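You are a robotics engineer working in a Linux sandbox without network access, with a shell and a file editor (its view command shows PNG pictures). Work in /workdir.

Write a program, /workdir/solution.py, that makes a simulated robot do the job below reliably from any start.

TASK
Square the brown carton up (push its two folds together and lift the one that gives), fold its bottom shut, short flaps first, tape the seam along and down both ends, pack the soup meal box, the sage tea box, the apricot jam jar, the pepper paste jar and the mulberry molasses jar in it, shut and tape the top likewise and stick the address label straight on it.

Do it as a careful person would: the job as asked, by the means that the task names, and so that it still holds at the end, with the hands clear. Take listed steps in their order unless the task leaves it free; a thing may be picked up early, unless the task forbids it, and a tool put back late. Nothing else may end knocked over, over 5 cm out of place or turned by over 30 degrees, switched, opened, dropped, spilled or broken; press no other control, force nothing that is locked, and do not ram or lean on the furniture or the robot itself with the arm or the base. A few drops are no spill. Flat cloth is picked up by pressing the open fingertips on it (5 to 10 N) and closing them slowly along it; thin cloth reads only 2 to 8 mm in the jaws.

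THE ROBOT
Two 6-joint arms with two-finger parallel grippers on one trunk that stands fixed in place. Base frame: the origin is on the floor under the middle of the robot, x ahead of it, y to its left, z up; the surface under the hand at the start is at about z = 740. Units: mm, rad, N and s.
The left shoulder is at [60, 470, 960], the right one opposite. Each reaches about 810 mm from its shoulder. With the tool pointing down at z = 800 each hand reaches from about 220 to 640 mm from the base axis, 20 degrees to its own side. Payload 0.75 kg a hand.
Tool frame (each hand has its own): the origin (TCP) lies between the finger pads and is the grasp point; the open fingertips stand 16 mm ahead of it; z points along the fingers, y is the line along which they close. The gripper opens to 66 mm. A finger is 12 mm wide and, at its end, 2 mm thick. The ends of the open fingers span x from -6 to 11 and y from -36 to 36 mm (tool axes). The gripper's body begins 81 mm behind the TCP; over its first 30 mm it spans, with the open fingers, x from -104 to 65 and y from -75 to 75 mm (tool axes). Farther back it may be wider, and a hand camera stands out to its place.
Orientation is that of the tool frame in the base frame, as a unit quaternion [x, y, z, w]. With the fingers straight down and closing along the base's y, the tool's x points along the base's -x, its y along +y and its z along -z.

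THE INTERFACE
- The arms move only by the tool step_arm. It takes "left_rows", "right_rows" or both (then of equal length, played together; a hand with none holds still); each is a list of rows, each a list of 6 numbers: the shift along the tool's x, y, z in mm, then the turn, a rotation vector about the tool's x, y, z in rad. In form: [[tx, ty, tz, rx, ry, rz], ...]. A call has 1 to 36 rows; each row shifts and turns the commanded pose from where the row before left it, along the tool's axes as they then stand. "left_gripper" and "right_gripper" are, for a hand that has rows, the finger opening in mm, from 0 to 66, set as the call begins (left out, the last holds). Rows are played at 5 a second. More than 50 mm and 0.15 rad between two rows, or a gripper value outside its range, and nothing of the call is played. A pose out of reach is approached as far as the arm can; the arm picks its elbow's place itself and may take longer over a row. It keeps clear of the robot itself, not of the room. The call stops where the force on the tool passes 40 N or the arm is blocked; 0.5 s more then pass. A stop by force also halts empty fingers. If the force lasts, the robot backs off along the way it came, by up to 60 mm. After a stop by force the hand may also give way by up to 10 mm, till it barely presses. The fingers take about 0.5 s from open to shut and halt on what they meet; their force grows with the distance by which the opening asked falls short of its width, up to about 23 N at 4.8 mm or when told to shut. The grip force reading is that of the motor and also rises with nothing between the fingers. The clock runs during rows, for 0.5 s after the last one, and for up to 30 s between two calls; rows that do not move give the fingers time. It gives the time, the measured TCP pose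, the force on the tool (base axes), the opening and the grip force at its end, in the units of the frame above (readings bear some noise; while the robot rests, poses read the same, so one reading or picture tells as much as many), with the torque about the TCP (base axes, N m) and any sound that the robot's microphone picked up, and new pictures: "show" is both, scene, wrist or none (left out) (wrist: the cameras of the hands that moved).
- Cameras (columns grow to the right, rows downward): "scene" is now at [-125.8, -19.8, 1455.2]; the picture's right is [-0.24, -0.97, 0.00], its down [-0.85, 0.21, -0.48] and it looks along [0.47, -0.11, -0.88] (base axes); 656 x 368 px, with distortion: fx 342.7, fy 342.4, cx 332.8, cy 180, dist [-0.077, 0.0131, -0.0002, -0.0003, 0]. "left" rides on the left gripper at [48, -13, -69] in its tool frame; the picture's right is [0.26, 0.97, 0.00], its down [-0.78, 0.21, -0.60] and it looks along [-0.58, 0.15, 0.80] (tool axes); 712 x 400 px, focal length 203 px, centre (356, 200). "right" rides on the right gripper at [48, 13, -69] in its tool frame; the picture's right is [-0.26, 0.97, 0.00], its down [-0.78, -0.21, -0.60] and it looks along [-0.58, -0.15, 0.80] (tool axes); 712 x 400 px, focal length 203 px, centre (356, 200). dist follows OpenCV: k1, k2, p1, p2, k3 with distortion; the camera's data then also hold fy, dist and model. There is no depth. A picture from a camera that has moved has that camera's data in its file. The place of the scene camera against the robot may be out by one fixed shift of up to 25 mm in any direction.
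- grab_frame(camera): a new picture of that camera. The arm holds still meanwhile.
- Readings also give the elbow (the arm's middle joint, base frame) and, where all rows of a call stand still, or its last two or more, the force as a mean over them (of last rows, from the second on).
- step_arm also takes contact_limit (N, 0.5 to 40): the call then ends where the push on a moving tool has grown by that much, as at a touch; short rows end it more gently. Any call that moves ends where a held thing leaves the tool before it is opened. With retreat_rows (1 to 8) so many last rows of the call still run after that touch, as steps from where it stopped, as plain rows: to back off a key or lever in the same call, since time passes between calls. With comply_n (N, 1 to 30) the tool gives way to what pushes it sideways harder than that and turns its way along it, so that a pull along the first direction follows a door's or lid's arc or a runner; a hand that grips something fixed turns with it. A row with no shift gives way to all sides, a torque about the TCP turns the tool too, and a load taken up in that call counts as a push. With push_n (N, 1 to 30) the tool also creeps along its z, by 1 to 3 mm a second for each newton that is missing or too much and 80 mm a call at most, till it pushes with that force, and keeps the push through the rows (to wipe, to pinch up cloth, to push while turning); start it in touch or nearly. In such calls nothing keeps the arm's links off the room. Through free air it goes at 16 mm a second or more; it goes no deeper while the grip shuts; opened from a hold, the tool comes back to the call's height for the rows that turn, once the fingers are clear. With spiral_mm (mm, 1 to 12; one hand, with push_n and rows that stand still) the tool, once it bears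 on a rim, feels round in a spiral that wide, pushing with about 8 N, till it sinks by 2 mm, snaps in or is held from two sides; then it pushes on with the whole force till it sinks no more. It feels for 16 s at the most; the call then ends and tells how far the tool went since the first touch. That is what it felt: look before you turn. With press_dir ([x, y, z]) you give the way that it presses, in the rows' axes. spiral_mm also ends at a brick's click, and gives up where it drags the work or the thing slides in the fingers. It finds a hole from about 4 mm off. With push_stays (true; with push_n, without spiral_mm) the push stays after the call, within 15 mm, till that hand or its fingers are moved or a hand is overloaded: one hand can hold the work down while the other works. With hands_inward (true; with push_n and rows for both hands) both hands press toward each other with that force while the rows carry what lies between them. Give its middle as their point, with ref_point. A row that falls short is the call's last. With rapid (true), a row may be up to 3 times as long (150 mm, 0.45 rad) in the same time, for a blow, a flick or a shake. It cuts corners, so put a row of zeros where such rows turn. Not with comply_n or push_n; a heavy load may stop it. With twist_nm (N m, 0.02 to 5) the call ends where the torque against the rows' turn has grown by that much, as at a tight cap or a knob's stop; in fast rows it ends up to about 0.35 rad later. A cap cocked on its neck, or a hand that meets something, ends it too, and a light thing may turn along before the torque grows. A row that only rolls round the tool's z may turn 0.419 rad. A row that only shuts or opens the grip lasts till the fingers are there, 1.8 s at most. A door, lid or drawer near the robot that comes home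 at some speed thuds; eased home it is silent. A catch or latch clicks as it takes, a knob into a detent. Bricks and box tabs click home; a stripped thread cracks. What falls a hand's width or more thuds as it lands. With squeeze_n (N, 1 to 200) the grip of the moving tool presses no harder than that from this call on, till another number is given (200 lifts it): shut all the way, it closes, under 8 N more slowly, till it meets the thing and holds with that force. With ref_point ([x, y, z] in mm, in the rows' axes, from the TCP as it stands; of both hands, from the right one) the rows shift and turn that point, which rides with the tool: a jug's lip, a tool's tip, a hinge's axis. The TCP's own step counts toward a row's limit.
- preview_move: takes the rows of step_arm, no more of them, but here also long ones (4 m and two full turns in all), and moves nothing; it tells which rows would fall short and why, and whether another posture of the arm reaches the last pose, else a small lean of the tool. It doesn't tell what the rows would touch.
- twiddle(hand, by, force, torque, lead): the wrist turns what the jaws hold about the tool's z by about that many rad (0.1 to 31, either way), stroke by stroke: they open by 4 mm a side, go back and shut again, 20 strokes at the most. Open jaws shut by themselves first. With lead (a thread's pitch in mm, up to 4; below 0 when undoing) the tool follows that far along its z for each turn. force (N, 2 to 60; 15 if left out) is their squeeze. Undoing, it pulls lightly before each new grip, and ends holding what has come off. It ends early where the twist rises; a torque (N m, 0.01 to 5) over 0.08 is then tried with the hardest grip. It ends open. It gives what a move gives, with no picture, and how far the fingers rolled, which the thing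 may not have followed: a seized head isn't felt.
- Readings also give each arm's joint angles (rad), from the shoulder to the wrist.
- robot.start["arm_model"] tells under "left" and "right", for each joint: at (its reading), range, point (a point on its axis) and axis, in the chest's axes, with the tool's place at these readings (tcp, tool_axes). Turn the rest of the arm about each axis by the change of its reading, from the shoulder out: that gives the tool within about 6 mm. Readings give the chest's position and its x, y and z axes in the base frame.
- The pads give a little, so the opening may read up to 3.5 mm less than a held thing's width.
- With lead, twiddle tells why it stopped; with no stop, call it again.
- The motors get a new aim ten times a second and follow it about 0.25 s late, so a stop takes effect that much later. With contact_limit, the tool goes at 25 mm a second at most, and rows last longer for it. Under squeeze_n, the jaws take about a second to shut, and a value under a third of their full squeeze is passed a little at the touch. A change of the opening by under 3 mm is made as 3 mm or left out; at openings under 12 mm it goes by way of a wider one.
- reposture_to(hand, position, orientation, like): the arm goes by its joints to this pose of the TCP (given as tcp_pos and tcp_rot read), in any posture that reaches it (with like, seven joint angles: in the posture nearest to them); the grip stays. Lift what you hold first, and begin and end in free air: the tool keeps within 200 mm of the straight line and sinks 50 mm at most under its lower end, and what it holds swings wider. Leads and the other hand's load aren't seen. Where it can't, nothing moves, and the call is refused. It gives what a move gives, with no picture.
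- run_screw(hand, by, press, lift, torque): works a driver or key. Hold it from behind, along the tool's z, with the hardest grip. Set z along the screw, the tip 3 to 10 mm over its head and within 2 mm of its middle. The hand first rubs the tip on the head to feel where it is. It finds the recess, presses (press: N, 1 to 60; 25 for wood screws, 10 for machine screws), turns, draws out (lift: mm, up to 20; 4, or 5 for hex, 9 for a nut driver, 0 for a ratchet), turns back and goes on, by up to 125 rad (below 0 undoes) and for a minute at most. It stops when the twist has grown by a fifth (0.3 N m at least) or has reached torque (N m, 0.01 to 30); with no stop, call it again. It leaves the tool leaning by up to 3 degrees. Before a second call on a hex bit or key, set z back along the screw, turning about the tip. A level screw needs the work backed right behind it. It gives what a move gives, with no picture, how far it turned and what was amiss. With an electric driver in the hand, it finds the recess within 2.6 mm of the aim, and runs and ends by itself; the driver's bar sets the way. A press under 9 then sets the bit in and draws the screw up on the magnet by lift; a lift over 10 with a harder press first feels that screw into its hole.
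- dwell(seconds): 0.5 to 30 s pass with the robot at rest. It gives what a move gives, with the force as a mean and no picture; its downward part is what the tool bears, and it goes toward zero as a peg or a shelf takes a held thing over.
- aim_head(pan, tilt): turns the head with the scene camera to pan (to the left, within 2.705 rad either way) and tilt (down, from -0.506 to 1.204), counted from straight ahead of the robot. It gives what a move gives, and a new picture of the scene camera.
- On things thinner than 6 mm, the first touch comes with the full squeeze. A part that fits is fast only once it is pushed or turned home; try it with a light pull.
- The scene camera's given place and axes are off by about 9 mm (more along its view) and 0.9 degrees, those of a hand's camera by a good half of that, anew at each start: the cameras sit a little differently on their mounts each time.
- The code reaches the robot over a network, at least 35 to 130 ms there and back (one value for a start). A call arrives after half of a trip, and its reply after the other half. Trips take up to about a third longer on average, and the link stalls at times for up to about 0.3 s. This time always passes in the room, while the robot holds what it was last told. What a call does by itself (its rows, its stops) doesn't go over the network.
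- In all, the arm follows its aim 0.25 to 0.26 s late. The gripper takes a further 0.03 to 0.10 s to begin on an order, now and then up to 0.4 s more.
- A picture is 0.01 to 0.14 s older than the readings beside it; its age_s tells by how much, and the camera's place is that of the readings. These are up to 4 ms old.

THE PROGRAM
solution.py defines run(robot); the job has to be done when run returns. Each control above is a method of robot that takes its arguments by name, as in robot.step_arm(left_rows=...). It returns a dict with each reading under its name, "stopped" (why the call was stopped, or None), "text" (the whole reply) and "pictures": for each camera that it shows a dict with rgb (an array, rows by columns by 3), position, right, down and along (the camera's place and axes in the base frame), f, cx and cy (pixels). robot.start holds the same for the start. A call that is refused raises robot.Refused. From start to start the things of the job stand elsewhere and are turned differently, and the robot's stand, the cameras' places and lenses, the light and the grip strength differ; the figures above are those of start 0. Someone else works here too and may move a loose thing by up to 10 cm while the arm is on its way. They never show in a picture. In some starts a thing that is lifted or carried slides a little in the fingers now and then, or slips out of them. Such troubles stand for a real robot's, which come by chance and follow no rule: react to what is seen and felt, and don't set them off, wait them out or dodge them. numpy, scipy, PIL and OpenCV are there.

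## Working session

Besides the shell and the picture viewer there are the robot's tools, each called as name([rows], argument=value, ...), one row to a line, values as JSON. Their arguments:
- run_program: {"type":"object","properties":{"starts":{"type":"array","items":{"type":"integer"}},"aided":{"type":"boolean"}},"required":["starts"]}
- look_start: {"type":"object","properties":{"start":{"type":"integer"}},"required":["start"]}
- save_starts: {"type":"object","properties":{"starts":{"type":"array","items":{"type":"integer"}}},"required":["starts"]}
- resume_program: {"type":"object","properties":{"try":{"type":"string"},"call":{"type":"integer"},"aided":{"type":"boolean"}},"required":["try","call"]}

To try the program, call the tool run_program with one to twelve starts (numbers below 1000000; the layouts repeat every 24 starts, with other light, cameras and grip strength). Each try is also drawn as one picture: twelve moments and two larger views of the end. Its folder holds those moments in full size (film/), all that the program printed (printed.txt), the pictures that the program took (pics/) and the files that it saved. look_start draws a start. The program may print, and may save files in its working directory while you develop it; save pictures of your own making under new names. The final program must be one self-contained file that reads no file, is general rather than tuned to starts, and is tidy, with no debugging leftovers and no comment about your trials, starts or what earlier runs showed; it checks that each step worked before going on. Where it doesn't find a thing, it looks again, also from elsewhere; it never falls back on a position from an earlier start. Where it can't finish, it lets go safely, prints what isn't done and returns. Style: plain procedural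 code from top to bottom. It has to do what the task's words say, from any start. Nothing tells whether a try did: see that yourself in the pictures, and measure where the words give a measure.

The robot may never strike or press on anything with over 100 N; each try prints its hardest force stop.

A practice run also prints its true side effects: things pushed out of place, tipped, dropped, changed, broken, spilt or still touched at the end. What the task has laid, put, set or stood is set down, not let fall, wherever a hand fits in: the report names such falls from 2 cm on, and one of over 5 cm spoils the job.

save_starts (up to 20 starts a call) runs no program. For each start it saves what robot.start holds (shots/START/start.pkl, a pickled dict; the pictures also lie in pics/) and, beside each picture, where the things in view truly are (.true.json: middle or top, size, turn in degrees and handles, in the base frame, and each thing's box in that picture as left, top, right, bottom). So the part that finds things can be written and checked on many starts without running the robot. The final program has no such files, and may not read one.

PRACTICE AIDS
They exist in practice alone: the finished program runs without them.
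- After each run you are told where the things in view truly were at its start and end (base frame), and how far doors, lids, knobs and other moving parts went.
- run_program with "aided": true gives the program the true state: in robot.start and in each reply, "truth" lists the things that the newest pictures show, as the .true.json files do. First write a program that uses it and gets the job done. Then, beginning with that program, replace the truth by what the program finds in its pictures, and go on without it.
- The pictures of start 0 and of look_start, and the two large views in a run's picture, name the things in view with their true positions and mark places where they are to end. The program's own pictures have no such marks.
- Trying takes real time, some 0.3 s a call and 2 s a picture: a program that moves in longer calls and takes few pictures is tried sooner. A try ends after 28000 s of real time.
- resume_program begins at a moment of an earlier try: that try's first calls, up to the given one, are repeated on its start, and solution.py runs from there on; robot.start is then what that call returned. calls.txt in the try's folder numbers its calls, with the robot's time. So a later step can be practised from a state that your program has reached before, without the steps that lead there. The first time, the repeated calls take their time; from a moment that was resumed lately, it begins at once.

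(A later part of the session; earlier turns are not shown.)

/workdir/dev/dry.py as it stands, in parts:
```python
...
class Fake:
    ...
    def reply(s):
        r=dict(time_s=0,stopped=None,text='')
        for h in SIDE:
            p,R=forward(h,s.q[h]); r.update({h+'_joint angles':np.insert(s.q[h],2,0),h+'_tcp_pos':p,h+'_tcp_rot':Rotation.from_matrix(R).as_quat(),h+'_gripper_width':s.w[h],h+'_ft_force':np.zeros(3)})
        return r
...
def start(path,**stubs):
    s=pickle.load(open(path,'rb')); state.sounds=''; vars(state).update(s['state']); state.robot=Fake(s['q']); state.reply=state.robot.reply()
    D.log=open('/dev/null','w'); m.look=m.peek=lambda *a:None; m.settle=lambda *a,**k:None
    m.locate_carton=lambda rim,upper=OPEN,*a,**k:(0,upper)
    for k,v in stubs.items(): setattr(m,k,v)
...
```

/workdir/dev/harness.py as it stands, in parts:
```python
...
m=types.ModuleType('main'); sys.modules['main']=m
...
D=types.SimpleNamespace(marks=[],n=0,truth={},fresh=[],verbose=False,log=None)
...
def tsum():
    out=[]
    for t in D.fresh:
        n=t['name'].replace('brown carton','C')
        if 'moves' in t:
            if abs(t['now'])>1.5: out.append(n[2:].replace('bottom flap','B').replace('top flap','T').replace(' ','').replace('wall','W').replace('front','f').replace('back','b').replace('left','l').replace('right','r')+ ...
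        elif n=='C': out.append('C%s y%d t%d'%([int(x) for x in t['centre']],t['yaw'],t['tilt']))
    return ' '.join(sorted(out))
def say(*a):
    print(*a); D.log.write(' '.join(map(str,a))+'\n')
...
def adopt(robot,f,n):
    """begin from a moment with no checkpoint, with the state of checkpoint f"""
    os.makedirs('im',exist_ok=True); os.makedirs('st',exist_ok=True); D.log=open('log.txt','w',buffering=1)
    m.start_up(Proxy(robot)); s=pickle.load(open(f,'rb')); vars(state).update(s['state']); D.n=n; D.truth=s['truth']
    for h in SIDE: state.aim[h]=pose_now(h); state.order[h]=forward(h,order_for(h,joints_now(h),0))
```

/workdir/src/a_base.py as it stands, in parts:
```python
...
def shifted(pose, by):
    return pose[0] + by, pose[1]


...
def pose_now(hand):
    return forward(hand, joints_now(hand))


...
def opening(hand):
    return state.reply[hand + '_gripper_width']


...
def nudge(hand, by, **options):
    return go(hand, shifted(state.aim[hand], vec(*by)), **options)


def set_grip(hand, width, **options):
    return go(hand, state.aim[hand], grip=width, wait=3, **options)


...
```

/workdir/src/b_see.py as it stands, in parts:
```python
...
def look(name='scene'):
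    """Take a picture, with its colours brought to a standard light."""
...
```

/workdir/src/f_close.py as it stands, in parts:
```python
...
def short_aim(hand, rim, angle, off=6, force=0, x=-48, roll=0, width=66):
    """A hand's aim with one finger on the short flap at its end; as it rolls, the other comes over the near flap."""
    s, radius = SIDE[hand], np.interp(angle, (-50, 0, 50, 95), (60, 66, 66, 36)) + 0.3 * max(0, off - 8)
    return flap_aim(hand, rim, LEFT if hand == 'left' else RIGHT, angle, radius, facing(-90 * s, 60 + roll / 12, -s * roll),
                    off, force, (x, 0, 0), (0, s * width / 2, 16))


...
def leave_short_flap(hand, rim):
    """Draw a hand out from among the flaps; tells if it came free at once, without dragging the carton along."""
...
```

resume_program(try="194_start94", call=171, aided=true)

```text
start 94: the program ran to its end; ended at 349 s after 25 calls; force stops 0; side effects: pc carton front bottom is still touched; picture: runs/196_start94/film.png
truly, at the start (base frame, mm): brown carton middle [405.0, -170.0, 742.0], turned -88.0 degrees; soup meal box middle [458.0, 21.0, 754.0], turned -102.0 degrees; brown carton inside top [361.0, -172.0, 818.0], turned -88.0 degrees; sage tea box middle [413.0, 133.0, 753.0], turned -87.0 degrees; apricot jam jar middle [359.0, 46.0, 770.0], turned 60.0 degrees; pepper paste jar middle [481.0, 221.0, 770.0], turned -142.0 degrees; mulberry molasses jar middle [320.0, 155.0, 770.0], turned 24.0 degrees; address label middle [581.0, 79.0, 815.0], turned -82.0 degrees; brown carton left bottom flap middle [319.0, -138.0, 748.0], turned to 0.0 degrees (shut 90.0, open 0.0); brown carton left wall middle [404.0, -135.0, 748.0], turned to 2.0 degrees (shut 90.0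, open 0.0); brown carton front bottom flap middle [317.0, -173.0, 742.0], turned to 0.0 degrees (shut 90.0, open 0.0); brown carton back wall middle [411.0, -320.0, 751.0], turned to 178.0 degrees (shut 90.0, open 0.0); brown carton back bottom flap middle [322.0, -323.0, 751.0], turned to 0.0 degrees (shut 90.0, open 0.0); brown carton left top flap middle [489.0, -132.0, 748.0], turned to 0.0 degrees (shut 90.0, open 0.0); brown carton front top flap middle [494.0, -167.0, 742.0], turned to 0.0 degrees (shut 90.0, open 0.0); brown carton back top flap middle [500.0, -316.0, 751.0], turned to 0.0 degrees (shut 90.0, open 0.0)
truly, at the end (base frame, mm): brown carton middle [280.0, -199.0, 867.0], turned -89.0 degrees; soup meal box middle [303.0, 387.0, 754.0], turned 178.0 degrees; sage tea box middle [404.0, 355.0, 753.0], turned -31.0 degrees; pepper paste jar middle [481.0, 221.0, 770.0], turned -142.0 degrees; mulberry molasses jar middle [504.0, 385.0, 770.0], turned 70.0 degrees; address label middle [581.0, 79.0, 815.0], turned -82.0 degrees; brown carton left bottom flap middle [354.0, -126.0, 914.0], turned to 88.7 degrees (shut 90.0, open 0.0); brown carton right bottom flap middle [360.0, -274.0, 917.0], turned to 85.0 degrees (shut 90.0, open 0.0); brown carton front bottom flap middle [310.0, -198.0, 941.0], turned to 50.6 degrees (shut 90.0, open 0.0); brown carton left wall middle [354.0, -88.0, 867.0], turned to 87.5 degrees (shut 90.0, open 0.0); brown carton right wall middle [359.0, -312.0, 867.0], turned to 87.5 degrees (shut 90.0, open 0.0); brown carton back bottom flap middle [436.0, -201.0, 955.0], turned to -3.0 degrees (shut 90.0, open 0.0); brown carton left top flap middle [354.0, -88.0, 782.0], turned to -0.0 degrees (shut 90.0, open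 0.0); brown carton back wall middle [434.0, -201.0, 866.0], turned to 92.5 degrees (shut 90.0, open 0.0); brown carton right top flap middle [359.0, -312.0, 782.0], turned to 0.0 degrees (shut 90.0, open 0.0); brown carton front top flap middle [279.0, -199.0, 778.0], turned to -0.7 degrees (shut 90.0, open 0.0)
truly, parts that move: brown carton left bottom flap turns from 90 (shut) to 0 (open) degrees: 0 at the start, 0 to 106.7 on the way, 88.7 at the end; brown carton left wall turns from 90 (shut) to 0 (open) degrees: 2 at the start, 2 to 135.1 on the way, 87.5 at the end; brown carton front bottom flap turns from 90 (shut) to 0 (open) degrees: 0 at the start, -0.5 to 55.8 on the way, 50.6 at the end; brown carton back wall turns from 90 (shut) to 0 (open) degrees: 178 at the start, 45 to 178 on the way, 92.5 at the end; brown carton back bottom flap turns from 90 (shut) to 0 (open) degrees: 0 at the start, -16 to 0 on the way, -3 at the end; brown carton left top flap turns from 90 (shut) to 0 (open) degrees: 0 at the start, 0 to 0 on the way, -0 at the end; brown carton front top flap turns from 90 (shut) to 0 (open) degrees: 0 at the start, -1.1 to 3.5 on the way, -0.7 at the end; brown carton back top flap turns from 90 (shut) to 0 (open) degrees: 0 at the start, 0 to 3.4 on the way, 2.2 at the end
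left [ 311. -115.  936.] [-0.2, 0.9, 1.0] 26.0
right [ 318. -279.  937.] [-2.5, -2.3, 1.7] 26.5
#172 look C[278, -197, 867] y-90 t90 bB-3 bW92 fB55 lB88 lW87 rB87
#174 look C[278, -197, 867] y-90 t90 bB-3 bW92 fB55 lB88 lW87 rB86 rW87
#176 look C[278, -197, 867] y-90 t90 bB-3 bW92 fB55 lB88 lW87 rB86 rW87
#177 step_arm r[ 321 -277  942] F[-2 -1 -1] w40
#178 look C[280, -198, 866] y-89 t90 bB-3 bW92 fB52 lB88 lW87 rB88 rW87
#180 look C[280, -198, 866] y-89 t90 bB-3 bW92 fB52 lB88 lW87 rB88 rW87
#181 step_arm r[ 323 -275  950] F[ 0 -1 -2] w54
#182 look C[280, -198, 866] y-89 t90 bB-3 bW92 fB51 lB88 lW87 rB86 rW87
#184 look C[280, -198, 866] y-89 t90 bB-3 bW92 fB51 lB88 lW87 rB86 rW87
#185 nudge r[ 322 -295  950] F[ 1  1 -3] w54
#186 look C[280, -198, 866] y-89 t90 bB-3 bW92 fB51 lB88 lW87 rB85 rW87
#188 look C[280, -198, 867] y-89 t90 bB-3 bW92 fB51 lB88 lW87 rB85 rW87
#189 nudge r[ 322 -315  951] F[ 0  1 -2] w54
#190 look C[280, -198, 867] y-89 t90 bB-3 bW92 fB50 lB88 lW87 rB85 rW87
#192 look C[280, -198, 867] y-89 t90 bB-3 bW92 fB50 lB88 lW87 rB85 rW87
#193 nudge r[ 321 -335  950] F[-3  2  1] w54
#194 look C[280, -198, 867] y-89 t90 bB-3 bW92 fB50 lB88 lW87 rB85 rW87
#196 look C[280, -199, 867] y-89 t90 bB-3 bW92 fB50 lB88 lW87 rB85 rW87
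```

```bash
cd /workdir; cat > solution.py <<'E'
import sys; sys.path.insert(0,'/workdir/dev')
from harness import *
def run(robot):
    adopt(robot,'/workdir/runs/195_start94/st/0162.pkl',174); D.verbose=True
    print(robot.start['text'][:300])
    for h in SIDE: say(h,pose_now(h)[0].round(),state.reply[h+'_ft_force'],opening(h))
    look(); look('right'); look('left')
E
python3 - <<'E'
import cv2,numpy as np,glob
fs=[f'/workdir/runs/196_start94/im/{n}.png' for n in ('174r','180r','184r','188r','192r','176l')]
ims=[cv2.imread(f) for f in fs]
cv2.imwrite('/workdir/tmp/m.png',np.vstack([np.hstack(ims[i:i+2]) for i in (0,2,4)]))
E
```

```text
(no output)
```

resume_program(try="194_start94", call=174, aided=true)

```text
start 94: the program ran to its end; ended at 340 s after 5 calls; force stops 0; side effects: pc carton left bottom is still touched; pc carton right bottom is still touched; pc carton front bottom is still touched; picture: runs/197_start94/film.png
truly, at the start (base frame, mm): brown carton middle [405.0, -170.0, 742.0], turned -88.0 degrees; soup meal box middle [458.0, 21.0, 754.0], turned -102.0 degrees; brown carton inside top [361.0, -172.0, 818.0], turned -88.0 degrees; sage tea box middle [413.0, 133.0, 753.0], turned -87.0 degrees; apricot jam jar middle [359.0, 46.0, 770.0], turned 60.0 degrees; pepper paste jar middle [481.0, 221.0, 770.0], turned -142.0 degrees; mulberry molasses jar middle [320.0, 155.0, 770.0], turned 24.0 degrees; address label middle [581.0, 79.0, 815.0], turned -82.0 degrees; brown carton left bottom flap middle [319.0, -138.0, 748.0], turned to 0.0 degrees (shut 90.0, open 0.0); brown carton left wall middle [404.0, -135.0, 748.0], turned to 2.0 degrees (shut 90.0, open 0.0); brown carton front bottom flap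 middle [317.0, -173.0, 742.0], turned to 0.0 degrees (shut 90.0, open 0.0); brown carton back wall middle [411.0, -320.0, 751.0], turned to 178.0 degrees (shut 90.0, open 0.0); brown carton back bottom flap middle [322.0, -323.0, 751.0], turned to 0.0 degrees (shut 90.0, open 0.0); brown carton left top flap middle [489.0, -132.0, 748.0], turned to 0.0 degrees (shut 90.0, open 0.0); brown carton front top flap middle [494.0, -167.0, 742.0], turned to 0.0 degrees (shut 90.0, open 0.0); brown carton back top flap middle [500.0, -316.0, 751.0], turned to 0.0 degrees (shut 90.0, open 0.0)
truly, at the end (base frame, mm): brown carton middle [280.0, -197.0, 866.0], turned -89.0 degrees; soup meal box middle [303.0, 387.0, 754.0], turned 178.0 degrees; sage tea box middle [404.0, 355.0, 753.0], turned -31.0 degrees; pepper paste jar middle [481.0, 221.0, 770.0], turned -142.0 degrees; mulberry molasses jar middle [504.0, 385.0, 770.0], turned 70.0 degrees; address label middle [581.0, 79.0, 815.0], turned -82.0 degrees; brown carton left bottom flap middle [355.0, -125.0, 913.0], turned to 89.6 degrees (shut 90.0, open 0.0); brown carton right bottom flap middle [359.0, -273.0, 915.0], turned to 86.5 degrees (shut 90.0, open 0.0); brown carton front bottom flap middle [312.0, -196.0, 938.0], turned to 56.6 degrees (shut 90.0, open 0.0); brown carton left wall middle [356.0, -87.0, 866.0], turned to 87.6 degrees (shut 90.0, open 0.0); brown carton right wall middle [358.0, -311.0, 866.0], turned to 87.6 degrees (shut 90.0, open 0.0); brown carton back bottom flap middle [436.0, -201.0, 955.0], turned to -3.0 degrees (shut 90.0, open 0.0); brown carton back wall middle [434.0, -201.0, 866.0], turned to 92.4 degrees (shut 90.0, open 0.0); brown carton left top flap middle [356.0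, -87.0, 781.0], turned to -0.0 degrees (shut 90.0, open 0.0); brown carton right top flap middle [358.0, -311.0, 782.0], turned to 0.0 degrees (shut 90.0, open 0.0); brown carton front top flap middle [279.0, -197.0, 778.0], turned to -1.6 degrees (shut 90.0, open 0.0)
truly, parts that move: brown carton left bottom flap turns from 90 (shut) to 0 (open) degrees: 0 at the start, 0 to 89.6 on the way, 89.6 at the end; brown carton left wall turns from 90 (shut) to 0 (open) degrees: 2 at the start, 2 to 87.8 on the way, 87.6 at the end; brown carton front bottom flap turns from 90 (shut) to 0 (open) degrees: 0 at the start, 0 to 57.9 on the way, 56.6 at the end; brown carton back wall turns from 90 (shut) to 0 (open) degrees: 178 at the start, 92.2 to 178 on the way, 92.4 at the end; brown carton back bottom flap turns from 90 (shut) to 0 (open) degrees: 0 at the start, -3 to 0 on the way, -3 at the end; brown carton left top flap turns from 90 (shut) to 0 (open) degrees: 0 at the start, 0 to 0 on the way, -0 at the end; brown carton front top flap turns from 90 (shut) to 0 (open) degrees: 0 at the start, -1.6 to 0 on the way, -1.6 at the end; brown carton back top flap turns from 90 (shut) to 0 (open) degrees: 0 at the start, 0 to 0 on the way, 0 at the end
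time_s: 336.4
left_tcp_pos: [298.6, -117.1, 925.9]
left_tcp_rot: [0.025, 0.843, -0.537, 0.008]
left_ft_force: [-3.8, 2.4, 9.8]
left_mean force: [-2.86, 1.5, 9.64]
left_ft_torque: [-0.22, 0.02, 0.07]
left_gripper_width: 26.3
left_finger_force: 2.0
left_joint angles: [1.035, 0.607, 0.0, 1.534, 1.695, 
left [ 312. -114.  935.] [-3.8, 2.4, 9.8] 26.3
right [ 322. -276.  950.] [-2.4, -0.4, -3.7] 53.8
#175 look C[280, -197, 866] y-89 t90 bB-3 bW92 fB56 fT-1 lB89 lW87 rB86 rW87
#177 look C[280, -197, 866] y-89 t90 bB-3 bW92 fB56 fT-1 lB89 lW87 rB86 rW87
#179 look C[280, -197, 866] y-89 t90 bB-3 bW92 fB56 fT-1 lB89 lW87 rB86 rW87
```

```bash
cd /workdir; sed -i 's/0162.pkl.,174/0162.pkl'"'"',175/' solution.py; cat solution.py | sed -n 4p
```

```text
    adopt(robot,'/workdir/runs/195_start94/st/0162.pkl',175); D.verbose=True
```

resume_program(try="194_start94", call=175, aided=true)

```text
start 94: the program ran to its end; ended at 341 s after 5 calls; force stops 0; side effects: pc carton left bottom is still touched; pc carton front bottom is still touched; picture: runs/198_start94/film.png
truly, at the start (base frame, mm): brown carton middle [405.0, -170.0, 742.0], turned -88.0 degrees; soup meal box middle [458.0, 21.0, 754.0], turned -102.0 degrees; brown carton inside top [361.0, -172.0, 818.0], turned -88.0 degrees; sage tea box middle [413.0, 133.0, 753.0], turned -87.0 degrees; apricot jam jar middle [359.0, 46.0, 770.0], turned 60.0 degrees; pepper paste jar middle [481.0, 221.0, 770.0], turned -142.0 degrees; mulberry molasses jar middle [320.0, 155.0, 770.0], turned 24.0 degrees; address label middle [581.0, 79.0, 815.0], turned -82.0 degrees; brown carton left bottom flap middle [319.0, -138.0, 748.0], turned to 0.0 degrees (shut 90.0, open 0.0); brown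 carton left wall middle [404.0, -135.0, 748.0], turned to 2.0 degrees (shut 90.0, open 0.0); brown carton front bottom flap middle [317.0, -173.0, 742.0], turned to 0.0 degrees (shut 90.0, open 0.0); brown carton back wall middle [411.0, -320.0, 751.0], turned to 178.0 degrees (shut 90.0, open 0.0); brown carton back bottom flap middle [322.0, -323.0, 751.0], turned to 0.0 degrees (shut 90.0, open 0.0); brown carton left top flap middle [489.0, -132.0, 748.0], turned to 0.0 degrees (shut 90.0, open 0.0); brown carton front top flap middle [494.0, -167.0, 742.0], turned to 0.0 degrees (shut 90.0, open 0.0); brown carton back top flap middle [500.0, -316.0, 751.0], turned to 0.0 degrees (shut 90.0, open 0.0)
truly, at the end (base frame, mm): brown carton middle [279.0, -197.0, 866.0], turned -89.0 degrees; soup meal box middle [303.0, 387.0, 754.0], turned 178.0 degrees; sage tea box middle [404.0, 355.0, 753.0], turned -31.0 degrees; pepper paste jar middle [481.0, 221.0, 770.0], turned -142.0 degrees; mulberry molasses jar middle [504.0, 385.0, 770.0], turned 70.0 degrees; address label middle [581.0, 79.0, 815.0], turned -82.0 degrees; brown carton left bottom flap middle [354.0, -125.0, 913.0], turned to 89.6 degrees (shut 90.0, open 0.0); brown carton front bottom flap middle [311.0, -197.0, 938.0], turned to 56.6 degrees (shut 90.0, open 0.0); brown carton right bottom flap middle [358.0, -273.0, 916.0], turned to 86.0 degrees (shut 90.0, open 0.0); brown carton left wall middle [355.0, -87.0, 866.0], turned to 87.6 degrees (shut 90.0, open 0.0); brown carton right wall middle [357.0, -311.0, 866.0], turned to 87.6 degrees (shut 90.0, open 0.0); brown carton back bottom flap middle [435.0, -201.0, 955.0], turned to -3.0 degrees (shut 90.0, open 0.0); brown carton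 left top flap middle [355.0, -87.0, 781.0], turned to -0.0 degrees (shut 90.0, open 0.0); brown carton back wall middle [433.0, -201.0, 866.0], turned to 92.4 degrees (shut 90.0, open 0.0); brown carton right top flap middle [357.0, -311.0, 782.0], turned to 0.0 degrees (shut 90.0, open 0.0); brown carton front top flap middle [279.0, -197.0, 778.0], turned to -1.3 degrees (shut 90.0, open 0.0)
truly, parts that move: brown carton left bottom flap turns from 90 (shut) to 0 (open) degrees: 0 at the start, 0 to 89.6 on the way, 89.6 at the end; brown carton left wall turns from 90 (shut) to 0 (open) degrees: 2 at the start, 2 to 87.8 on the way, 87.6 at the end; brown carton front bottom flap turns from 90 (shut) to 0 (open) degrees: 0 at the start, 0 to 57.9 on the way, 56.6 at the end; brown carton back wall turns from 90 (shut) to 0 (open) degrees: 178 at the start, 92.2 to 178 on the way, 92.4 at the end; brown carton back bottom flap turns from 90 (shut) to 0 (open) degrees: 0 at the start, -3 to 0 on the way, -3 at the end; brown carton left top flap turns from 90 (shut) to 0 (open) degrees: 0 at the start, 0 to 0 on the way, -0 at the end; brown carton front top flap turns from 90 (shut) to 0 (open) degrees: 0 at the start, -1.6 to 0 on the way, -1.3 at the end; brown carton back top flap turns from 90 (shut) to 0 (open) degrees: 0 at the start, 0 to 0 on the way, 0 at the end
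time_s: 338.4
left_tcp_pos: [298.2, -117.2, 925.9]
left_tcp_rot: [0.026, 0.844, -0.536, 0.008]
left_ft_force: [-3.7, 2.6, 9.9]
left_ft_torque: [-0.2, 0.0, -0.01]
left_gripper_width: 26.3
left_finger_force: 2.7
left_joint angles: [1.035, 0.607, 0.0, 1.534, 1.693, 0.499, -0.44]
left_elbow: [172.1, 281
left [ 312. -114.  935.] [-3.7, 2.6, 9.9] 26.3
right [ 321. -337.  951.] [-3.3, 2.0, 0.7] 53.8
#176 look C[279, -197, 866] y-89 t90 bB-3 bW92 fB56 lB89 lW87 rB86 rW87
#178 look C[279, -197, 866] y-89 t90 bB-3 bW92 fB56 lB89 lW87 rB86 rW87
#180 look C[279, -197, 866] y-89 t90 bB-3 bW92 fB56 lB89 lW87 rB86 rW87
```

```bash
cd /workdir; sed -i 's/0162.pkl.,175/0162.pkl'"'"',176/' solution.py; cat solution.py | sed -n 4p; sed -i 's/\[:300\]/[:1200]/' solution.py
```

```text
    adopt(robot,'/workdir/runs/195_start94/st/0162.pkl',176); D.verbose=True
```

resume_program(try="194_start94", call=176, aided=true)

```text
start 94: the program ran to its end; ended at 343 s after 5 calls; force stops 0; side effects: pc carton left bottom is still touched; pc carton front bottom is still touched; picture: runs/199_start94/film.png
truly, at the start (base frame, mm): brown carton middle [405.0, -170.0, 742.0], turned -88.0 degrees; soup meal box middle [458.0, 21.0, 754.0], turned -102.0 degrees; brown carton inside top [361.0, -172.0, 818.0], turned -88.0 degrees; sage tea box middle [413.0, 133.0, 753.0], turned -87.0 degrees; apricot jam jar middle [359.0, 46.0, 770.0], turned 60.0 degrees; pepper paste jar middle [481.0, 221.0, 770.0], turned -142.0 degrees; mulberry molasses jar middle [320.0, 155.0, 770.0], turned 24.0 degrees; address label middle [581.0, 79.0, 815.0], turned -82.0 degrees; brown carton left bottom flap middle [319.0, -138.0, 748.0], turned to 0.0 degrees (shut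 90.0, open 0.0); brown carton left wall middle [404.0, -135.0, 748.0], turned to 2.0 degrees (shut 90.0, open 0.0); brown carton front bottom flap middle [317.0, -173.0, 742.0], turned to 0.0 degrees (shut 90.0, open 0.0); brown carton back wall middle [411.0, -320.0, 751.0], turned to 178.0 degrees (shut 90.0, open 0.0); brown carton back bottom flap middle [322.0, -323.0, 751.0], turned to 0.0 degrees (shut 90.0, open 0.0); brown carton left top flap middle [489.0, -132.0, 748.0], turned to 0.0 degrees (shut 90.0, open 0.0); brown carton front top flap middle [494.0, -167.0, 742.0], turned to 0.0 degrees (shut 90.0, open 0.0); brown carton back top flap middle [500.0, -316.0, 751.0], turned to 0.0 degrees (shut 90.0, open 0.0)
truly, at the end (base frame, mm): brown carton middle [279.0, -197.0, 866.0], turned -89.0 degrees; soup meal box middle [303.0, 387.0, 754.0], turned 178.0 degrees; sage tea box middle [404.0, 355.0, 753.0], turned -31.0 degrees; pepper paste jar middle [481.0, 221.0, 770.0], turned -142.0 degrees; mulberry molasses jar middle [504.0, 385.0, 770.0], turned 70.0 degrees; address label middle [581.0, 79.0, 815.0], turned -82.0 degrees; brown carton left bottom flap middle [354.0, -125.0, 913.0], turned to 89.6 degrees (shut 90.0, open 0.0); brown carton front bottom flap middle [311.0, -197.0, 938.0], turned to 56.6 degrees (shut 90.0, open 0.0); brown carton right bottom flap middle [358.0, -273.0, 916.0], turned to 86.0 degrees (shut 90.0, open 0.0); brown carton left wall middle [355.0, -87.0, 866.0], turned to 87.6 degrees (shut 90.0, open 0.0); brown carton right wall middle [357.0, -311.0, 866.0], turned to 87.6 degrees (shut 90.0, open 0.0); brown carton back bottom flap middle [435.0, -201.0, 955.0], turned to -3.0 degrees (shut 90.0, open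 0.0); brown carton left top flap middle [355.0, -87.0, 781.0], turned to -0.0 degrees (shut 90.0, open 0.0); brown carton back wall middle [433.0, -201.0, 866.0], turned to 92.4 degrees (shut 90.0, open 0.0); brown carton right top flap middle [357.0, -311.0, 782.0], turned to 0.0 degrees (shut 90.0, open 0.0); brown carton front top flap middle [279.0, -197.0, 778.0], turned to -1.3 degrees (shut 90.0, open 0.0)
truly, parts that move: brown carton left bottom flap turns from 90 (shut) to 0 (open) degrees: 0 at the start, 0 to 89.6 on the way, 89.6 at the end; brown carton left wall turns from 90 (shut) to 0 (open) degrees: 2 at the start, 2 to 87.8 on the way, 87.6 at the end; brown carton front bottom flap turns from 90 (shut) to 0 (open) degrees: 0 at the start, 0 to 57.9 on the way, 56.6 at the end; brown carton back wall turns from 90 (shut) to 0 (open) degrees: 178 at the start, 92.2 to 178 on the way, 92.4 at the end; brown carton back bottom flap turns from 90 (shut) to 0 (open) degrees: 0 at the start, -3 to 0 on the way, -3 at the end; brown carton left top flap turns from 90 (shut) to 0 (open) degrees: 0 at the start, 0 to 0 on the way, -0 at the end; brown carton front top flap turns from 90 (shut) to 0 (open) degrees: 0 at the start, -1.6 to 0 on the way, -1.3 at the end; brown carton back top flap turns from 90 (shut) to 0 (open) degrees: 0 at the start, 0 to 0 on the way, 0 at the end
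time_s: 340.2
left_tcp_pos: [298.2, -117.2, 925.9]
left_tcp_rot: [0.026, 0.844, -0.536, 0.008]
left_ft_force: [-3.6, 2.2, 9.8]
left_mean force: [-2.7, 1.43, 9.6]
left_ft_torque: [-0.17, 0.03, -0.02]
left_gripper_width: 26.3
left_finger_force: 2.0
left_joint angles: [1.035, 0.607, 0.0, 1.534, 1.693, 0.499, -0.44]
left_elbow: [172.0, 281.1, 1173.1]
right_tcp_pos: [324.2, -337.6, 957.3]
right_tcp_rot: [0.022, 0.825, 0.565, -0.006]
right_ft_force: [-4.5, 1.1, 1.0]
right_mean force: [-3.52, 1.4, 1.25]
right_ft_torque: [-0.04, 0.02, -0.11]
right_gripper_width: 0.0
right_finger_force: 22.5
right_joint angles: [-0.202, 0.04, 0.0, 2.393, 1.189, 1.408, -0.829]
right_elbow: [130.0, -483.9, 1257.0]
right joints allow a turn about the tool's z of: [3.84, -2.094]
chest position: [-0.2, 0.1, 959.8]
chest axes: [[1.0, 0.0, 0.0002], [0.0, 1.0, -0.0001], [-0.0002, 0.0001, 1.0]]
head pan, tilt: [-0.25, 0.929]
left [ 312. -114.  935.] [-3.6, 2.2, 9.8] 26.3
right [ 321. -337.  951.] [-4.5, 1.1, 1.0] 0.0
#177 look C[279, -197, 866] y-89 t90 bB-3 bW92 fB56 lB89 lW87 rB86 rW87
#179 look C[279, -197, 866] y-89 t90 bB-3 bW92 fB56 lB89 lW87 rB86 rW87
#181 look C[279, -197, 866] y-89 t90 bB-3 bW92 fB56 lB89 lW87 rB86 rW87
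```

```bash
cd /workdir; python3 - <<'E'
import cv2,numpy as np,glob
a=cv2.imread('/workdir/runs/194_start94/film.png'); print(a.shape)
b=cv2.imread('/workdir/runs/194_start94/film/11_359s.png'); print(b.shape)
H,W=a.shape[:2]
low=a[int(H*0.58):]
h,w=b.shape[:2]
c=cv2.resize(b[int(h*.15):int(h*.6),int(w*.5):int(w*.9)],(900,600),interpolation=cv2.INTER_CUBIC)
d=cv2.resize(cv2.imread('/workdir/runs/196_start94/im/184r.png'),(900,506)); d=np.pad(d,((0,94),(0,0),(0,0)))
low=cv2.resize(low,(1800,int(1800*low.shape[0]/W)))
cv2.imwrite('/workdir/tmp/m.png',np.vstack([low,np.hstack([c,d])]))
E
grep -l "leave_short_flap.set_grip" runs/*/log.txt | while read f; do n=$(grep -c "leave_short_flap.set_grip.*w6[0-9]" $f); [ $n -gt 0 ] && echo $f $n; done; grep -l "leave_short_flap.set_grip" runs/*/log.txt | wc -l
```

```text
(1000, 1280, 3)
(400, 640, 3)
runs/166_start57/log.txt 1
runs/168_start57/log.txt 2
24
```

View /workdir/tmp/m.png

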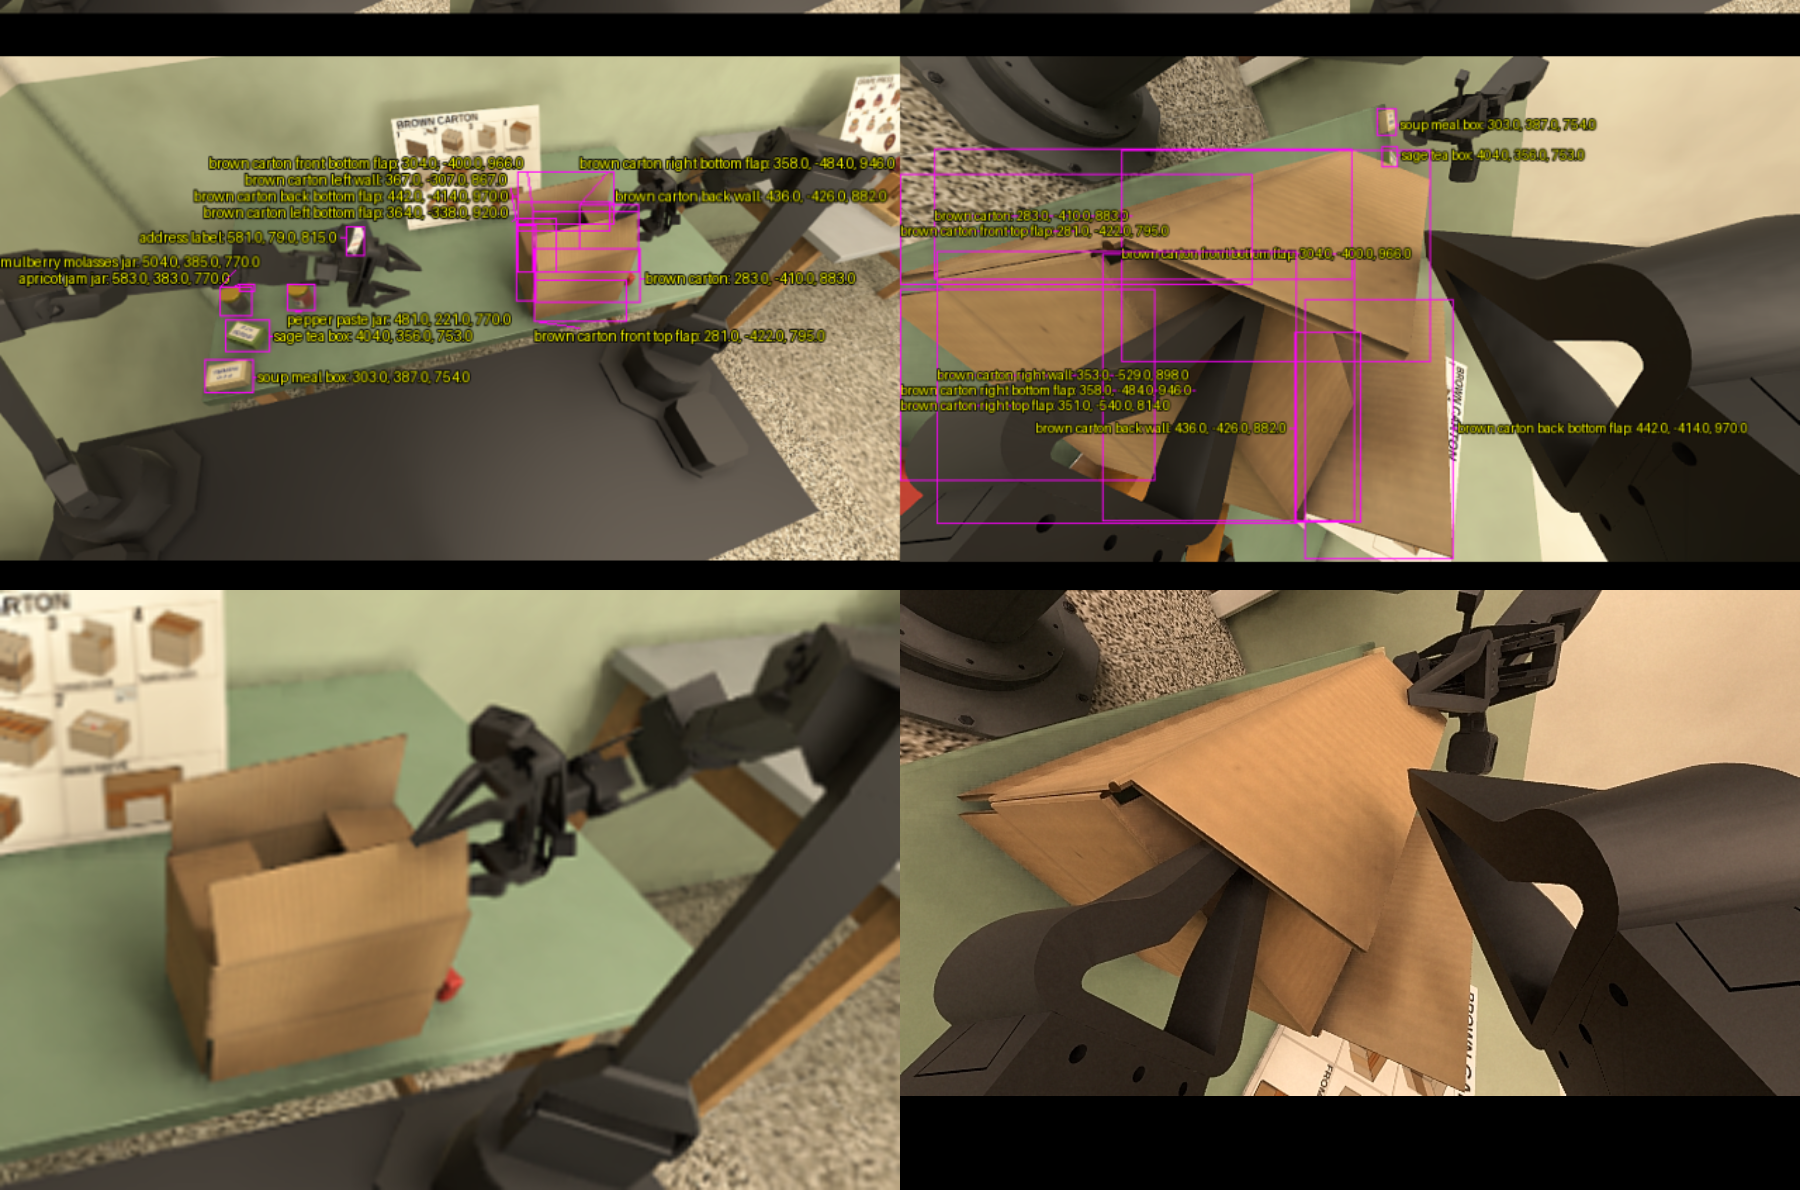

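```bash
cd /workdir; for r in 166_start57 168_start57; do echo $r; grep -A22 "leave_short_flap" runs/$r/log.txt | grep -v lag | cut -c1-150 | head -34; done; ls -d runs/16[0-9]_*
```

```text
166_start57
#186 fold_shut.leave_short_flap r[ 318 -290  943] F[-1  1 -4] w40
#187 fold_shut.leave_short_flap r[ 319 -288  950] F[ 0  0 -3] w54
#188 leave_short_flap.nudge r[ 318 -349  951] F[-5  2  0] w54
#189 leave_short_flap.set_grip r[ 317 -349  951] F[-4  2  1] w0
#190 leave_short_flap.nudge r[ 317 -388 1036] F[ 0  0 -5] w0
#191 fold_shut.look C[273, -209, 866] y-89 t90 bB-2 bW91 fB61 lB89 lW88 rB87
left right True C[273, -209, 866] y-89 t90 bB-2 bW91 fB61 lB89 lW88 rB87
#192 fold_shut.leave_short_flap l[ 315 -127  943] F[ 1  0 -2] w40
#193 fold_shut.leave_short_flap l[ 316 -129  951] F[-2  2 -3] w54
#194 leave_short_flap.nudge l[317 -69 948] F[ 5 -7 -2] w54
#195 leave_short_flap.set_grip l[318 -68 955] F[ 3 -5 -1] w10
#196 leave_short_flap.set_grip l[318 -67 953] F[ 3 -5 -2] w66
#197 leave_short_flap.nudge l[318 -32 953] F[ 4 -7 -2] w66
#198 leave_short_flap.set_grip l[319 -32 958] F[ 4 -2 -1] w0
#199 leave_short_flap.nudge l[ 317  -19 1038] F[-1 -1 -4] w0
#200 fold_shut.look C[287, -155, 866] y-94 t90 bB-2 bW92 fB33 lB88 lW87 rB81
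left left False C[287, -155, 866] y-94 t90 bB-2 bW92 fB33 lB88 lW87 rB81
#201 travel.swing l[ 229  540 1081] F[3 0 3] w0
#202 travel.swing r[ 229 -540 1081] F[ 0  0 -3] w0
#203 views_from_elsewhere.look C[287, -155, 866] y-94 t90 bB-2 fB33 rB81
      share 0.93
      carton [ 363. -161.   -4.] skew -2 [28. 40. -5. 40.] cerr [-0.1 -0.1  0.2]
#204 views_from_elsewhere.look C[287, -155, 866] y-94 t90 bB-2 fB33 rB81
      share 0.95
      carton [ 363. -161.   -4.] skew -2 [31. 40. -5. 40.] cerr [-0.1 -0.2  0.3]
#205 travel.swing l[ 287  -45 1049] F[-3  6 -1] w0
#206 fold_short_flaps.set_grip l[ 289  -47 1050] F[-3  6 -3] w66
#207 travel.swing r[ 275 -267 1049] F[ 0 -1  4] w0
#208 fold_short_flaps.set_grip r[ 275 -267 1048] F[1 0 1] w66
#209 fold_short_flaps.both l[287 -63 912] F[1 0 3] w66 r[ 272 -243  924] F[0 2 8] w66
#210 fold_short_flaps.look C[327, -156, 867] y-95 t90 bB-2 bW92 fB32 fT-2 lB88 lW87 rB81
#211 fold_short_flaps.both l[327 -80 947] F[-2  3  8] w49 r[ 316 -238  948] F[-4 -1  8] w49
--
#217 fold_shut.leave_short_flap r[ 324 -241  944] F[ 0 -2 -4] w40
168_start57
#186 fold_shut.leave_short_flap r[ 318 -290  944] F[-1  0 -2] w40
#187 fold_shut.leave_short_flap r[ 319 -288  950] F[-1 -1 -3] w54
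#188 leave_short_flap.nudge r[ 318 -349  951] F[-4  2  1] w54
#189 leave_short_flap.set_grip r[ 318 -350  950] F[-1  1  0] w0
#190 leave_short_flap.nudge r[ 317 -388 1036] F[ 0  1 -4] w0
#191 fold_shut.look C[273, -208, 866] y-90 t90 bB-2 bW91 fB62 lB89 lW88 rB87
left right True C[273, -208, 866] y-90 t90 bB-2 bW91 fB62 lB89 lW88 rB87
#192 fold_shut.leave_short_flap l[ 314 -128  944] F[-2  0 -2] w40
#193 fold_shut.leave_short_flap l[ 316 -129  949] F[-1  2 -3] w54
#194 leave_short_flap.nudge l[316 -69 948] F[ 4 -7 -3] w54
#195 leave_short_flap.set_grip l[317 -69 957] F[ 4 -7 -1] w8
#196 leave_short_flap.set_grip l[316 -68 956] F[ 0 -1  0] w66
#197 leave_short_flap.nudge l[316 -34 954] F[ 4 -6 -1] w66
#198 leave_short_flap.set_grip l[317 -33 957] F[ 3 -4  0] w7
#199 leave_short_flap.set_grip l[317 -33 957] F[ 2 -4 -1] w66
#200 leave_short_flap.nudge l[316   0 955] F[ 5 -5 -2] w66
#201 leave_short_flap.set_grip l[316   1 956] F[ 5 -4 -2] w0
#202 leave_short_flap.nudge l[ 317   16 1042] F[-1  0 -4] w0
#203 fold_shut.look C[281, -144, 866] y-90 t90 bB-2 bW92 fB37 lB88 lW87 rB82
left left False C[281, -144, 866] y-90 t90 bB-2 bW92 fB37 lB88 lW87 rB82
#204 travel.swing l[ 229  540 1080] F[3 1 4] w0
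#205 travel.swing r[ 230 -540 1081] F[-1  1 -3] w0
#206 views_from_elsewhere.look C[281, -144, 866] y-90 t90 fB37 rB82
      share 0.96
      carton [ 358. -144.   -0.] skew -2 [32. 85. -4. 85.] cerr ?
#207 travel.swing l[358  79 918] F[-3  2  2] w0
#208 slide_carton.set_grip l[360  78 917] F[-1  1  2] w66
#209 travel.swing r[ 358 -367  916] F[ 1 -1  2] w0
#210 slide_carton.set_grip r[ 357 -367  916] F[ 3 -1  3] w66
#211 straighten_carton.slide_carton l[357  -5 876] F[-4  4  3] w66 r[ 358 -283  876] F[ 3 -1 -3] w66
#212 straighten_carton.slide_carton l[356 -56 876] F[-4 16  3] w66 r[ 349 -317  877] F[ 4 -9 -3] w66
#213 straighten_carton.slide_carton l[350  35 917] F[ 4 -5 -4] w66 r[ 349 -411  917] F[-1  2 -3] w66
#214 travel.swing l[ 229  540 1081] F[ 3 -1  3] w66
#215 travel.swing r[ 230 -540 1081] F[-2 -2 -4] w66
runs/160_start49
runs/161_start49
runs/162_start49
runs/163_start49
runs/164_start54
runs/164_start55
runs/164_start56
runs/164_start57
runs/164_start58
runs/164_start59
runs/165_start56
runs/166_start57
runs/167_start57
runs/168_start57
runs/169_start72
runs/169_start73
runs/169_start74
runs/169_start75
runs/169_start76
runs/169_start78
```

```bash
cd /workdir; cat > solution.py <<'E'
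import sys,random; sys.path.insert(0,'/workdir/dev')
from harness import *
def run(robot):
    adopt(robot,'/workdir/runs/195_start94/st/0162.pkl',171)
    c0=vec(355,-195,1); state.carton=c0
    rim=BOTTOM_RIM; hand='right'; rnd=random.Random(1)
    go('left',short_aim('left',rim,95,5,4,-34,90,26),step=3,wait=2)
    for k in range(22):
        dx,dy,dz=rnd.uniform(-7,5),rnd.uniform(-5,8),rnd.uniform(-7,2)
        state.carton=c0+vec(dx,dy,0); r=rim+dz
        if k:
            go(hand,shifted(short_aim(hand,rim,95,7,0,-30,90,54),vec(0,-60,3)),grip=54,step=15)
            go(hand,short_aim(hand,rim,95,7,0,-30,90,54),step=12)
        for x,width in ((-40,50),(-36, 36), (-34, 26)):
            go(hand,short_aim(hand,r,95,5,4,x,90,width),grip=width,step=3,wait=2)
        f0=state.reply['right_ft_force']
        for width in (40, 54):
            go(hand, short_aim(hand, r, 95, 7, 0, -34, 90, width), grip=width, step=5, wait=2)
        f1=state.reply['right_ft_force']
        nudge(hand, (0, -25, 1), step=12); f2=state.reply['right_ft_force']
        nudge(hand, (0, -35, 2), step=12); f3=state.reply['right_ft_force']
        set_grip(hand,0); w=opening(hand)
        say(k,np.round([dx,dy,dz]),*[np.round(f).astype(int) for f in(f0,f1,f2,f3)],w)
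        if w>2: look(); look('right'); say(tsum()); break
    look(); say(tsum())
E
```

```text
(no output)
```

resume_program(try="194_start94", call=171, aided=true)

```text
start 94: the program ran to its end; ended at 472 s after 90 calls; force stops 0; side effects: pc carton left bottom is still touched; pc carton right bottom is still touched; pc carton front bottom is still touched; pc carton is still touched; picture: runs/200_start94/film.png
truly, at the start (base frame, mm): brown carton middle [405.0, -170.0, 742.0], turned -88.0 degrees; soup meal box middle [458.0, 21.0, 754.0], turned -102.0 degrees; brown carton inside top [361.0, -172.0, 818.0], turned -88.0 degrees; sage tea box middle [413.0, 133.0, 753.0], turned -87.0 degrees; apricot jam jar middle [359.0, 46.0, 770.0], turned 60.0 degrees; pepper paste jar middle [481.0, 221.0, 770.0], turned -142.0 degrees; mulberry molasses jar middle [320.0, 155.0, 770.0], turned 24.0 degrees; address label middle [581.0, 79.0, 815.0], turned -82.0 degrees; brown carton left bottom flap middle [319.0, -138.0, 748.0], turned to 0.0 degrees (shut 90.0, open 0.0); brown carton left wall middle [404.0, -135.0, 748.0], turned to 2.0 degrees (shut 90.0, open 0.0); brown carton front bottom flap middle [317.0, -173.0, 742.0], turned to 0.0 degrees (shut 90.0, open 0.0); brown carton back wall middle [411.0, -320.0, 751.0], turned to 178.0 degrees (shut 90.0, open 0.0); brown carton back bottom flap middle [322.0, -323.0, 751.0], turned to 0.0 degrees (shut 90.0, open 0.0); brown carton left top flap middle [489.0, -132.0, 748.0], turned to 0.0 degrees (shut 90.0, open 0.0); brown carton front top flap middle [494.0, -167.0, 742.0], turned to 0.0 degrees (shut 90.0, open 0.0); brown carton back top flap middle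 [500.0, -316.0, 751.0], turned to 0.0 degrees (shut 90.0, open 0.0)
truly, at the end (base frame, mm): brown carton middle [291.0, -221.0, 879.0], turned -82.0 degrees; soup meal box middle [303.0, 387.0, 754.0], turned 178.0 degrees; brown carton inside top [368.0, -206.0, 921.0], turned -82.0 degrees; sage tea box middle [404.0, 355.0, 753.0], turned -31.0 degrees; pepper paste jar middle [481.0, 221.0, 770.0], turned -142.0 degrees; mulberry molasses jar middle [504.0, 385.0, 770.0], turned 70.0 degrees; address label middle [581.0, 79.0, 815.0], turned -82.0 degrees; brown carton left bottom flap middle [358.0, -132.0, 916.0], turned to 93.4 degrees (shut 90.0, open 0.0); brown carton right bottom flap middle [378.0, -278.0, 929.0], turned to 88.5 degrees (shut 90.0, open 0.0); brown carton left wall middle [351.0, -98.0, 869.0], turned to 91.0 degrees (shut 90.0, open 0.0); brown carton right wall middle [384.0, -319.0, 884.0], turned to 91.0 degrees (shut 90.0, open 0.0); brown carton front bottom flap middle [327.0, -211.0, 945.0], turned to 63.2 degrees (shut 90.0, open 0.0); brown carton right top flap middle [381.0, -325.0, 799.0], turned to 0.0 degrees (shut 90.0, open 0.0); brown carton left top flap middle [349.0, -104.0, 784.0], turned to -0.0 degrees (shut 90.0, open 0.0); brown carton back bottom flap middle [447.0, -189.0, 962.0], turned to -3.1 degrees (shut 90.0, open 0.0); brown carton back wall middle [443.0, -196.0, 873.0], turned to 89.0 degrees (shut 90.0, open 0.0)
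truly, parts that move: brown carton left bottom flap turns from 90 (shut) to 0 (open) degrees: 0 at the start, 0 to 93.4 on the way, 93.4 at the end; brown carton left wall turns from 90 (shut) to 0 (open) degrees: 2 at the start, 2 to 92.4 on the way, 91 at the end; brown carton front bottom flap turns from 90 (shut) to 0 (open) degrees: 0 at the start, 0 to 63.2 on the way, 63.2 at the end; brown carton back wall turns from 90 (shut) to 0 (open) degrees: 178 at the start, 87.6 to 178 on the way, 89 at the end; brown carton back bottom flap turns from 90 (shut) to 0 (open) degrees: 0 at the start, -3.1 to 0 on the way, -3.1 at the end; brown carton left top flap turns from 90 (shut) to 0 (open) degrees: 0 at the start, 0 to 0 on the way, -0 at the end; brown carton front top flap turns from 90 (shut) to 0 (open) degrees: 0 at the start, -4.2 to 3.7 on the way, 1.1 at the end; brown carton back top flap turns from 90 (shut) to 0 (open) degrees: 0 at the start, 0 to 0 on the way, 0 at the end
#175 step_arm r[ 319 -277  936] F[-1 -2  1] w27 STOP stopped in row 4 (left hand): the held thing left the tool; the comman
0 [-5.  6. -0.] [ 1 -5 15] [ 1 -2 -4] [ 3  1 -2] [-4  2  0] 0.0
#186 step_arm r[ 320 -278  937] F[-1 -2  2] w27 STOP stopped in row 4 (left hand): the held thing left the tool; the comman
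1 [-4.  1. -3.] [ 2  1 16] [ 0 -1 -2] [1 3 0] [-4  1  2] 0.0
#196 step_arm r[ 324 -272  940] F[ 0 -1  5] w35 STOP stopped in row 3 (left hand): the held thing left the tool; the comman
2 [ 1.  5. -6.] [-6 -1 22] [0 0 6] [1 4 3] [-4  0  0] 0.0
3 [-7.  6. -3.] [-6 -3 19] [ 1 -2  2] [3 2 0] [-3  2  1] 0.0
#217 step_arm r[ 322 -284  940] F[-2 -2  2] w36 STOP stopped in row 3 (left hand): the held thing left the tool; the comman
4 [ 2. -5. -3.] [-5  1 17] [ 1 -2  0] [ 2  2 -1] [-4  2  1] 0.0
#228 step_arm r[ 320 -280  940] F[-2  0  2] w36 STOP stopped in row 5 (left hand): the held thing left the tool; the comman
5 [ 2. -2.  2.] [-7  3 10] [-1 -1 -3] [-1  2 -3] [-4  0  1] 0.0
#239 step_arm r[ 326 -282  940] F[-1 -1  2] w36 STOP stopped in row 3 (left hand): the held thing left the tool; the comman
6 [ 4. -5. -7.] [-8  0 22] [1 0 5] [-1  3  3] [-3  2  1] 0.0
#255 nudge r[ 323 -328  947] F[-1  1  0] w54 STOP stopped in row 3 (left hand): the held thing left the tool; the comman
7 [-1.  7. -4.] [ -2 -25  20] [  4 -20   2] [ 3 -3 -1] [-3  3  0] 9.6
C[291, -221, 879] y-82 t92 bB-3 bW89 fB63 lB93 lW91 rB88 rW91
C[291, -221, 879] y-82 t92 bB-3 bW89 fB63 lB93 lW91 rB88 rW91
```

```bash
cd /workdir; ls runs/200_start94/im; tail -32 runs/200_start94/log.txt | cut -c1-170; python3 - <<'E'
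import cv2,numpy as np,glob
fs=sorted(glob.glob('/workdir/runs/200_start94/im/*.png'))[:2]
a=cv2.imread(fs[0]); b=cv2.imread(fs[1])
a=cv2.resize(a[40:240,200:520],(900,562),interpolation=cv2.INTER_CUBIC); b=cv2.resize(b,(1000,562),interpolation=cv2.INTER_CUBIC)
cv2.imwrite('/workdir/tmp/m.png',np.hstack([a,b]))
E
```

```text
258s.pkl
258s.png
260r.pkl
260r.png
261s.pkl
261s.png
#246 set_grip r[ 327 -342  944] F[2 0 2] w0
      lag [ 1 -2 -1]
6 [ 4. -5. -7.] [-8  0 22] [1 0 5] [-1  3  3] [-3  2  1] 0.0
#247 step_arm r[ 328 -331  951] F[ 4 -3 -2] w54
      lag [ 2 -2 -1]
#248 step_arm r[ 347 -297  949] F[ -3 -26  11] w54
      lag [ 21 -29   0]
#249 step_arm r[ 345 -295  946] F[  9 -25  18] w48
      lag [ 31 -25   9]
#250 step_arm r[ 344 -297  940] F[ -2 -26  20] w35
      lag [ 26 -24  10]
#251 step_arm r[ 346 -299  935] F[ -2 -25  20] w25
      lag [ 26 -24   9]
#252 step_arm r[ 345 -295  940] F[  4 -20   0] w41
      lag [ 23 -24   2]
#253 step_arm r[ 344 -292  947] F[  4 -20   2] w54
      lag [ 22 -24   2]
#254 nudge r[ 330 -298  947] F[ 3 -3 -1] w54
      lag [ 8 -5  1]
#255 nudge r[ 323 -328  947] F[-1  1  0] w54 STOP stopped in row 3 (left hand): the held thing left the tool; the comman
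#256 nudge r[ 324 -329  947] F[-3  3  0] w54
      lag [ 2 -1 -1]
      lag [ 2 -1 -1]
#257 set_grip r[ 324 -333  946] F[-3 -2  0] w10
      lag [ 2 -4 -2]
7 [-1.  7. -4.] [ -2 -25  20] [  4 -20   2] [ 3 -3 -1] [-3  3  0] 9.6
#258 look C[291, -221, 879] y-82 t92 bB-3 bW89 fB63 lB93 lW91 rB88 rW91
#259 look
#260 look C[291, -221, 879] y-82 t92 bB-3 bW89 fB63 lB93 lW91 rB88 rW91
C[291, -221, 879] y-82 t92 bB-3 bW89 fB63 lB93 lW91 rB88 rW91
#261 look C[291, -221, 879] y-82 t92 bB-3 bW89 fB63 lB93 lW91 rB88 rW91
C[291, -221, 879] y-82 t92 bB-3 bW89 fB63 lB93 lW91 rB88 rW91
```

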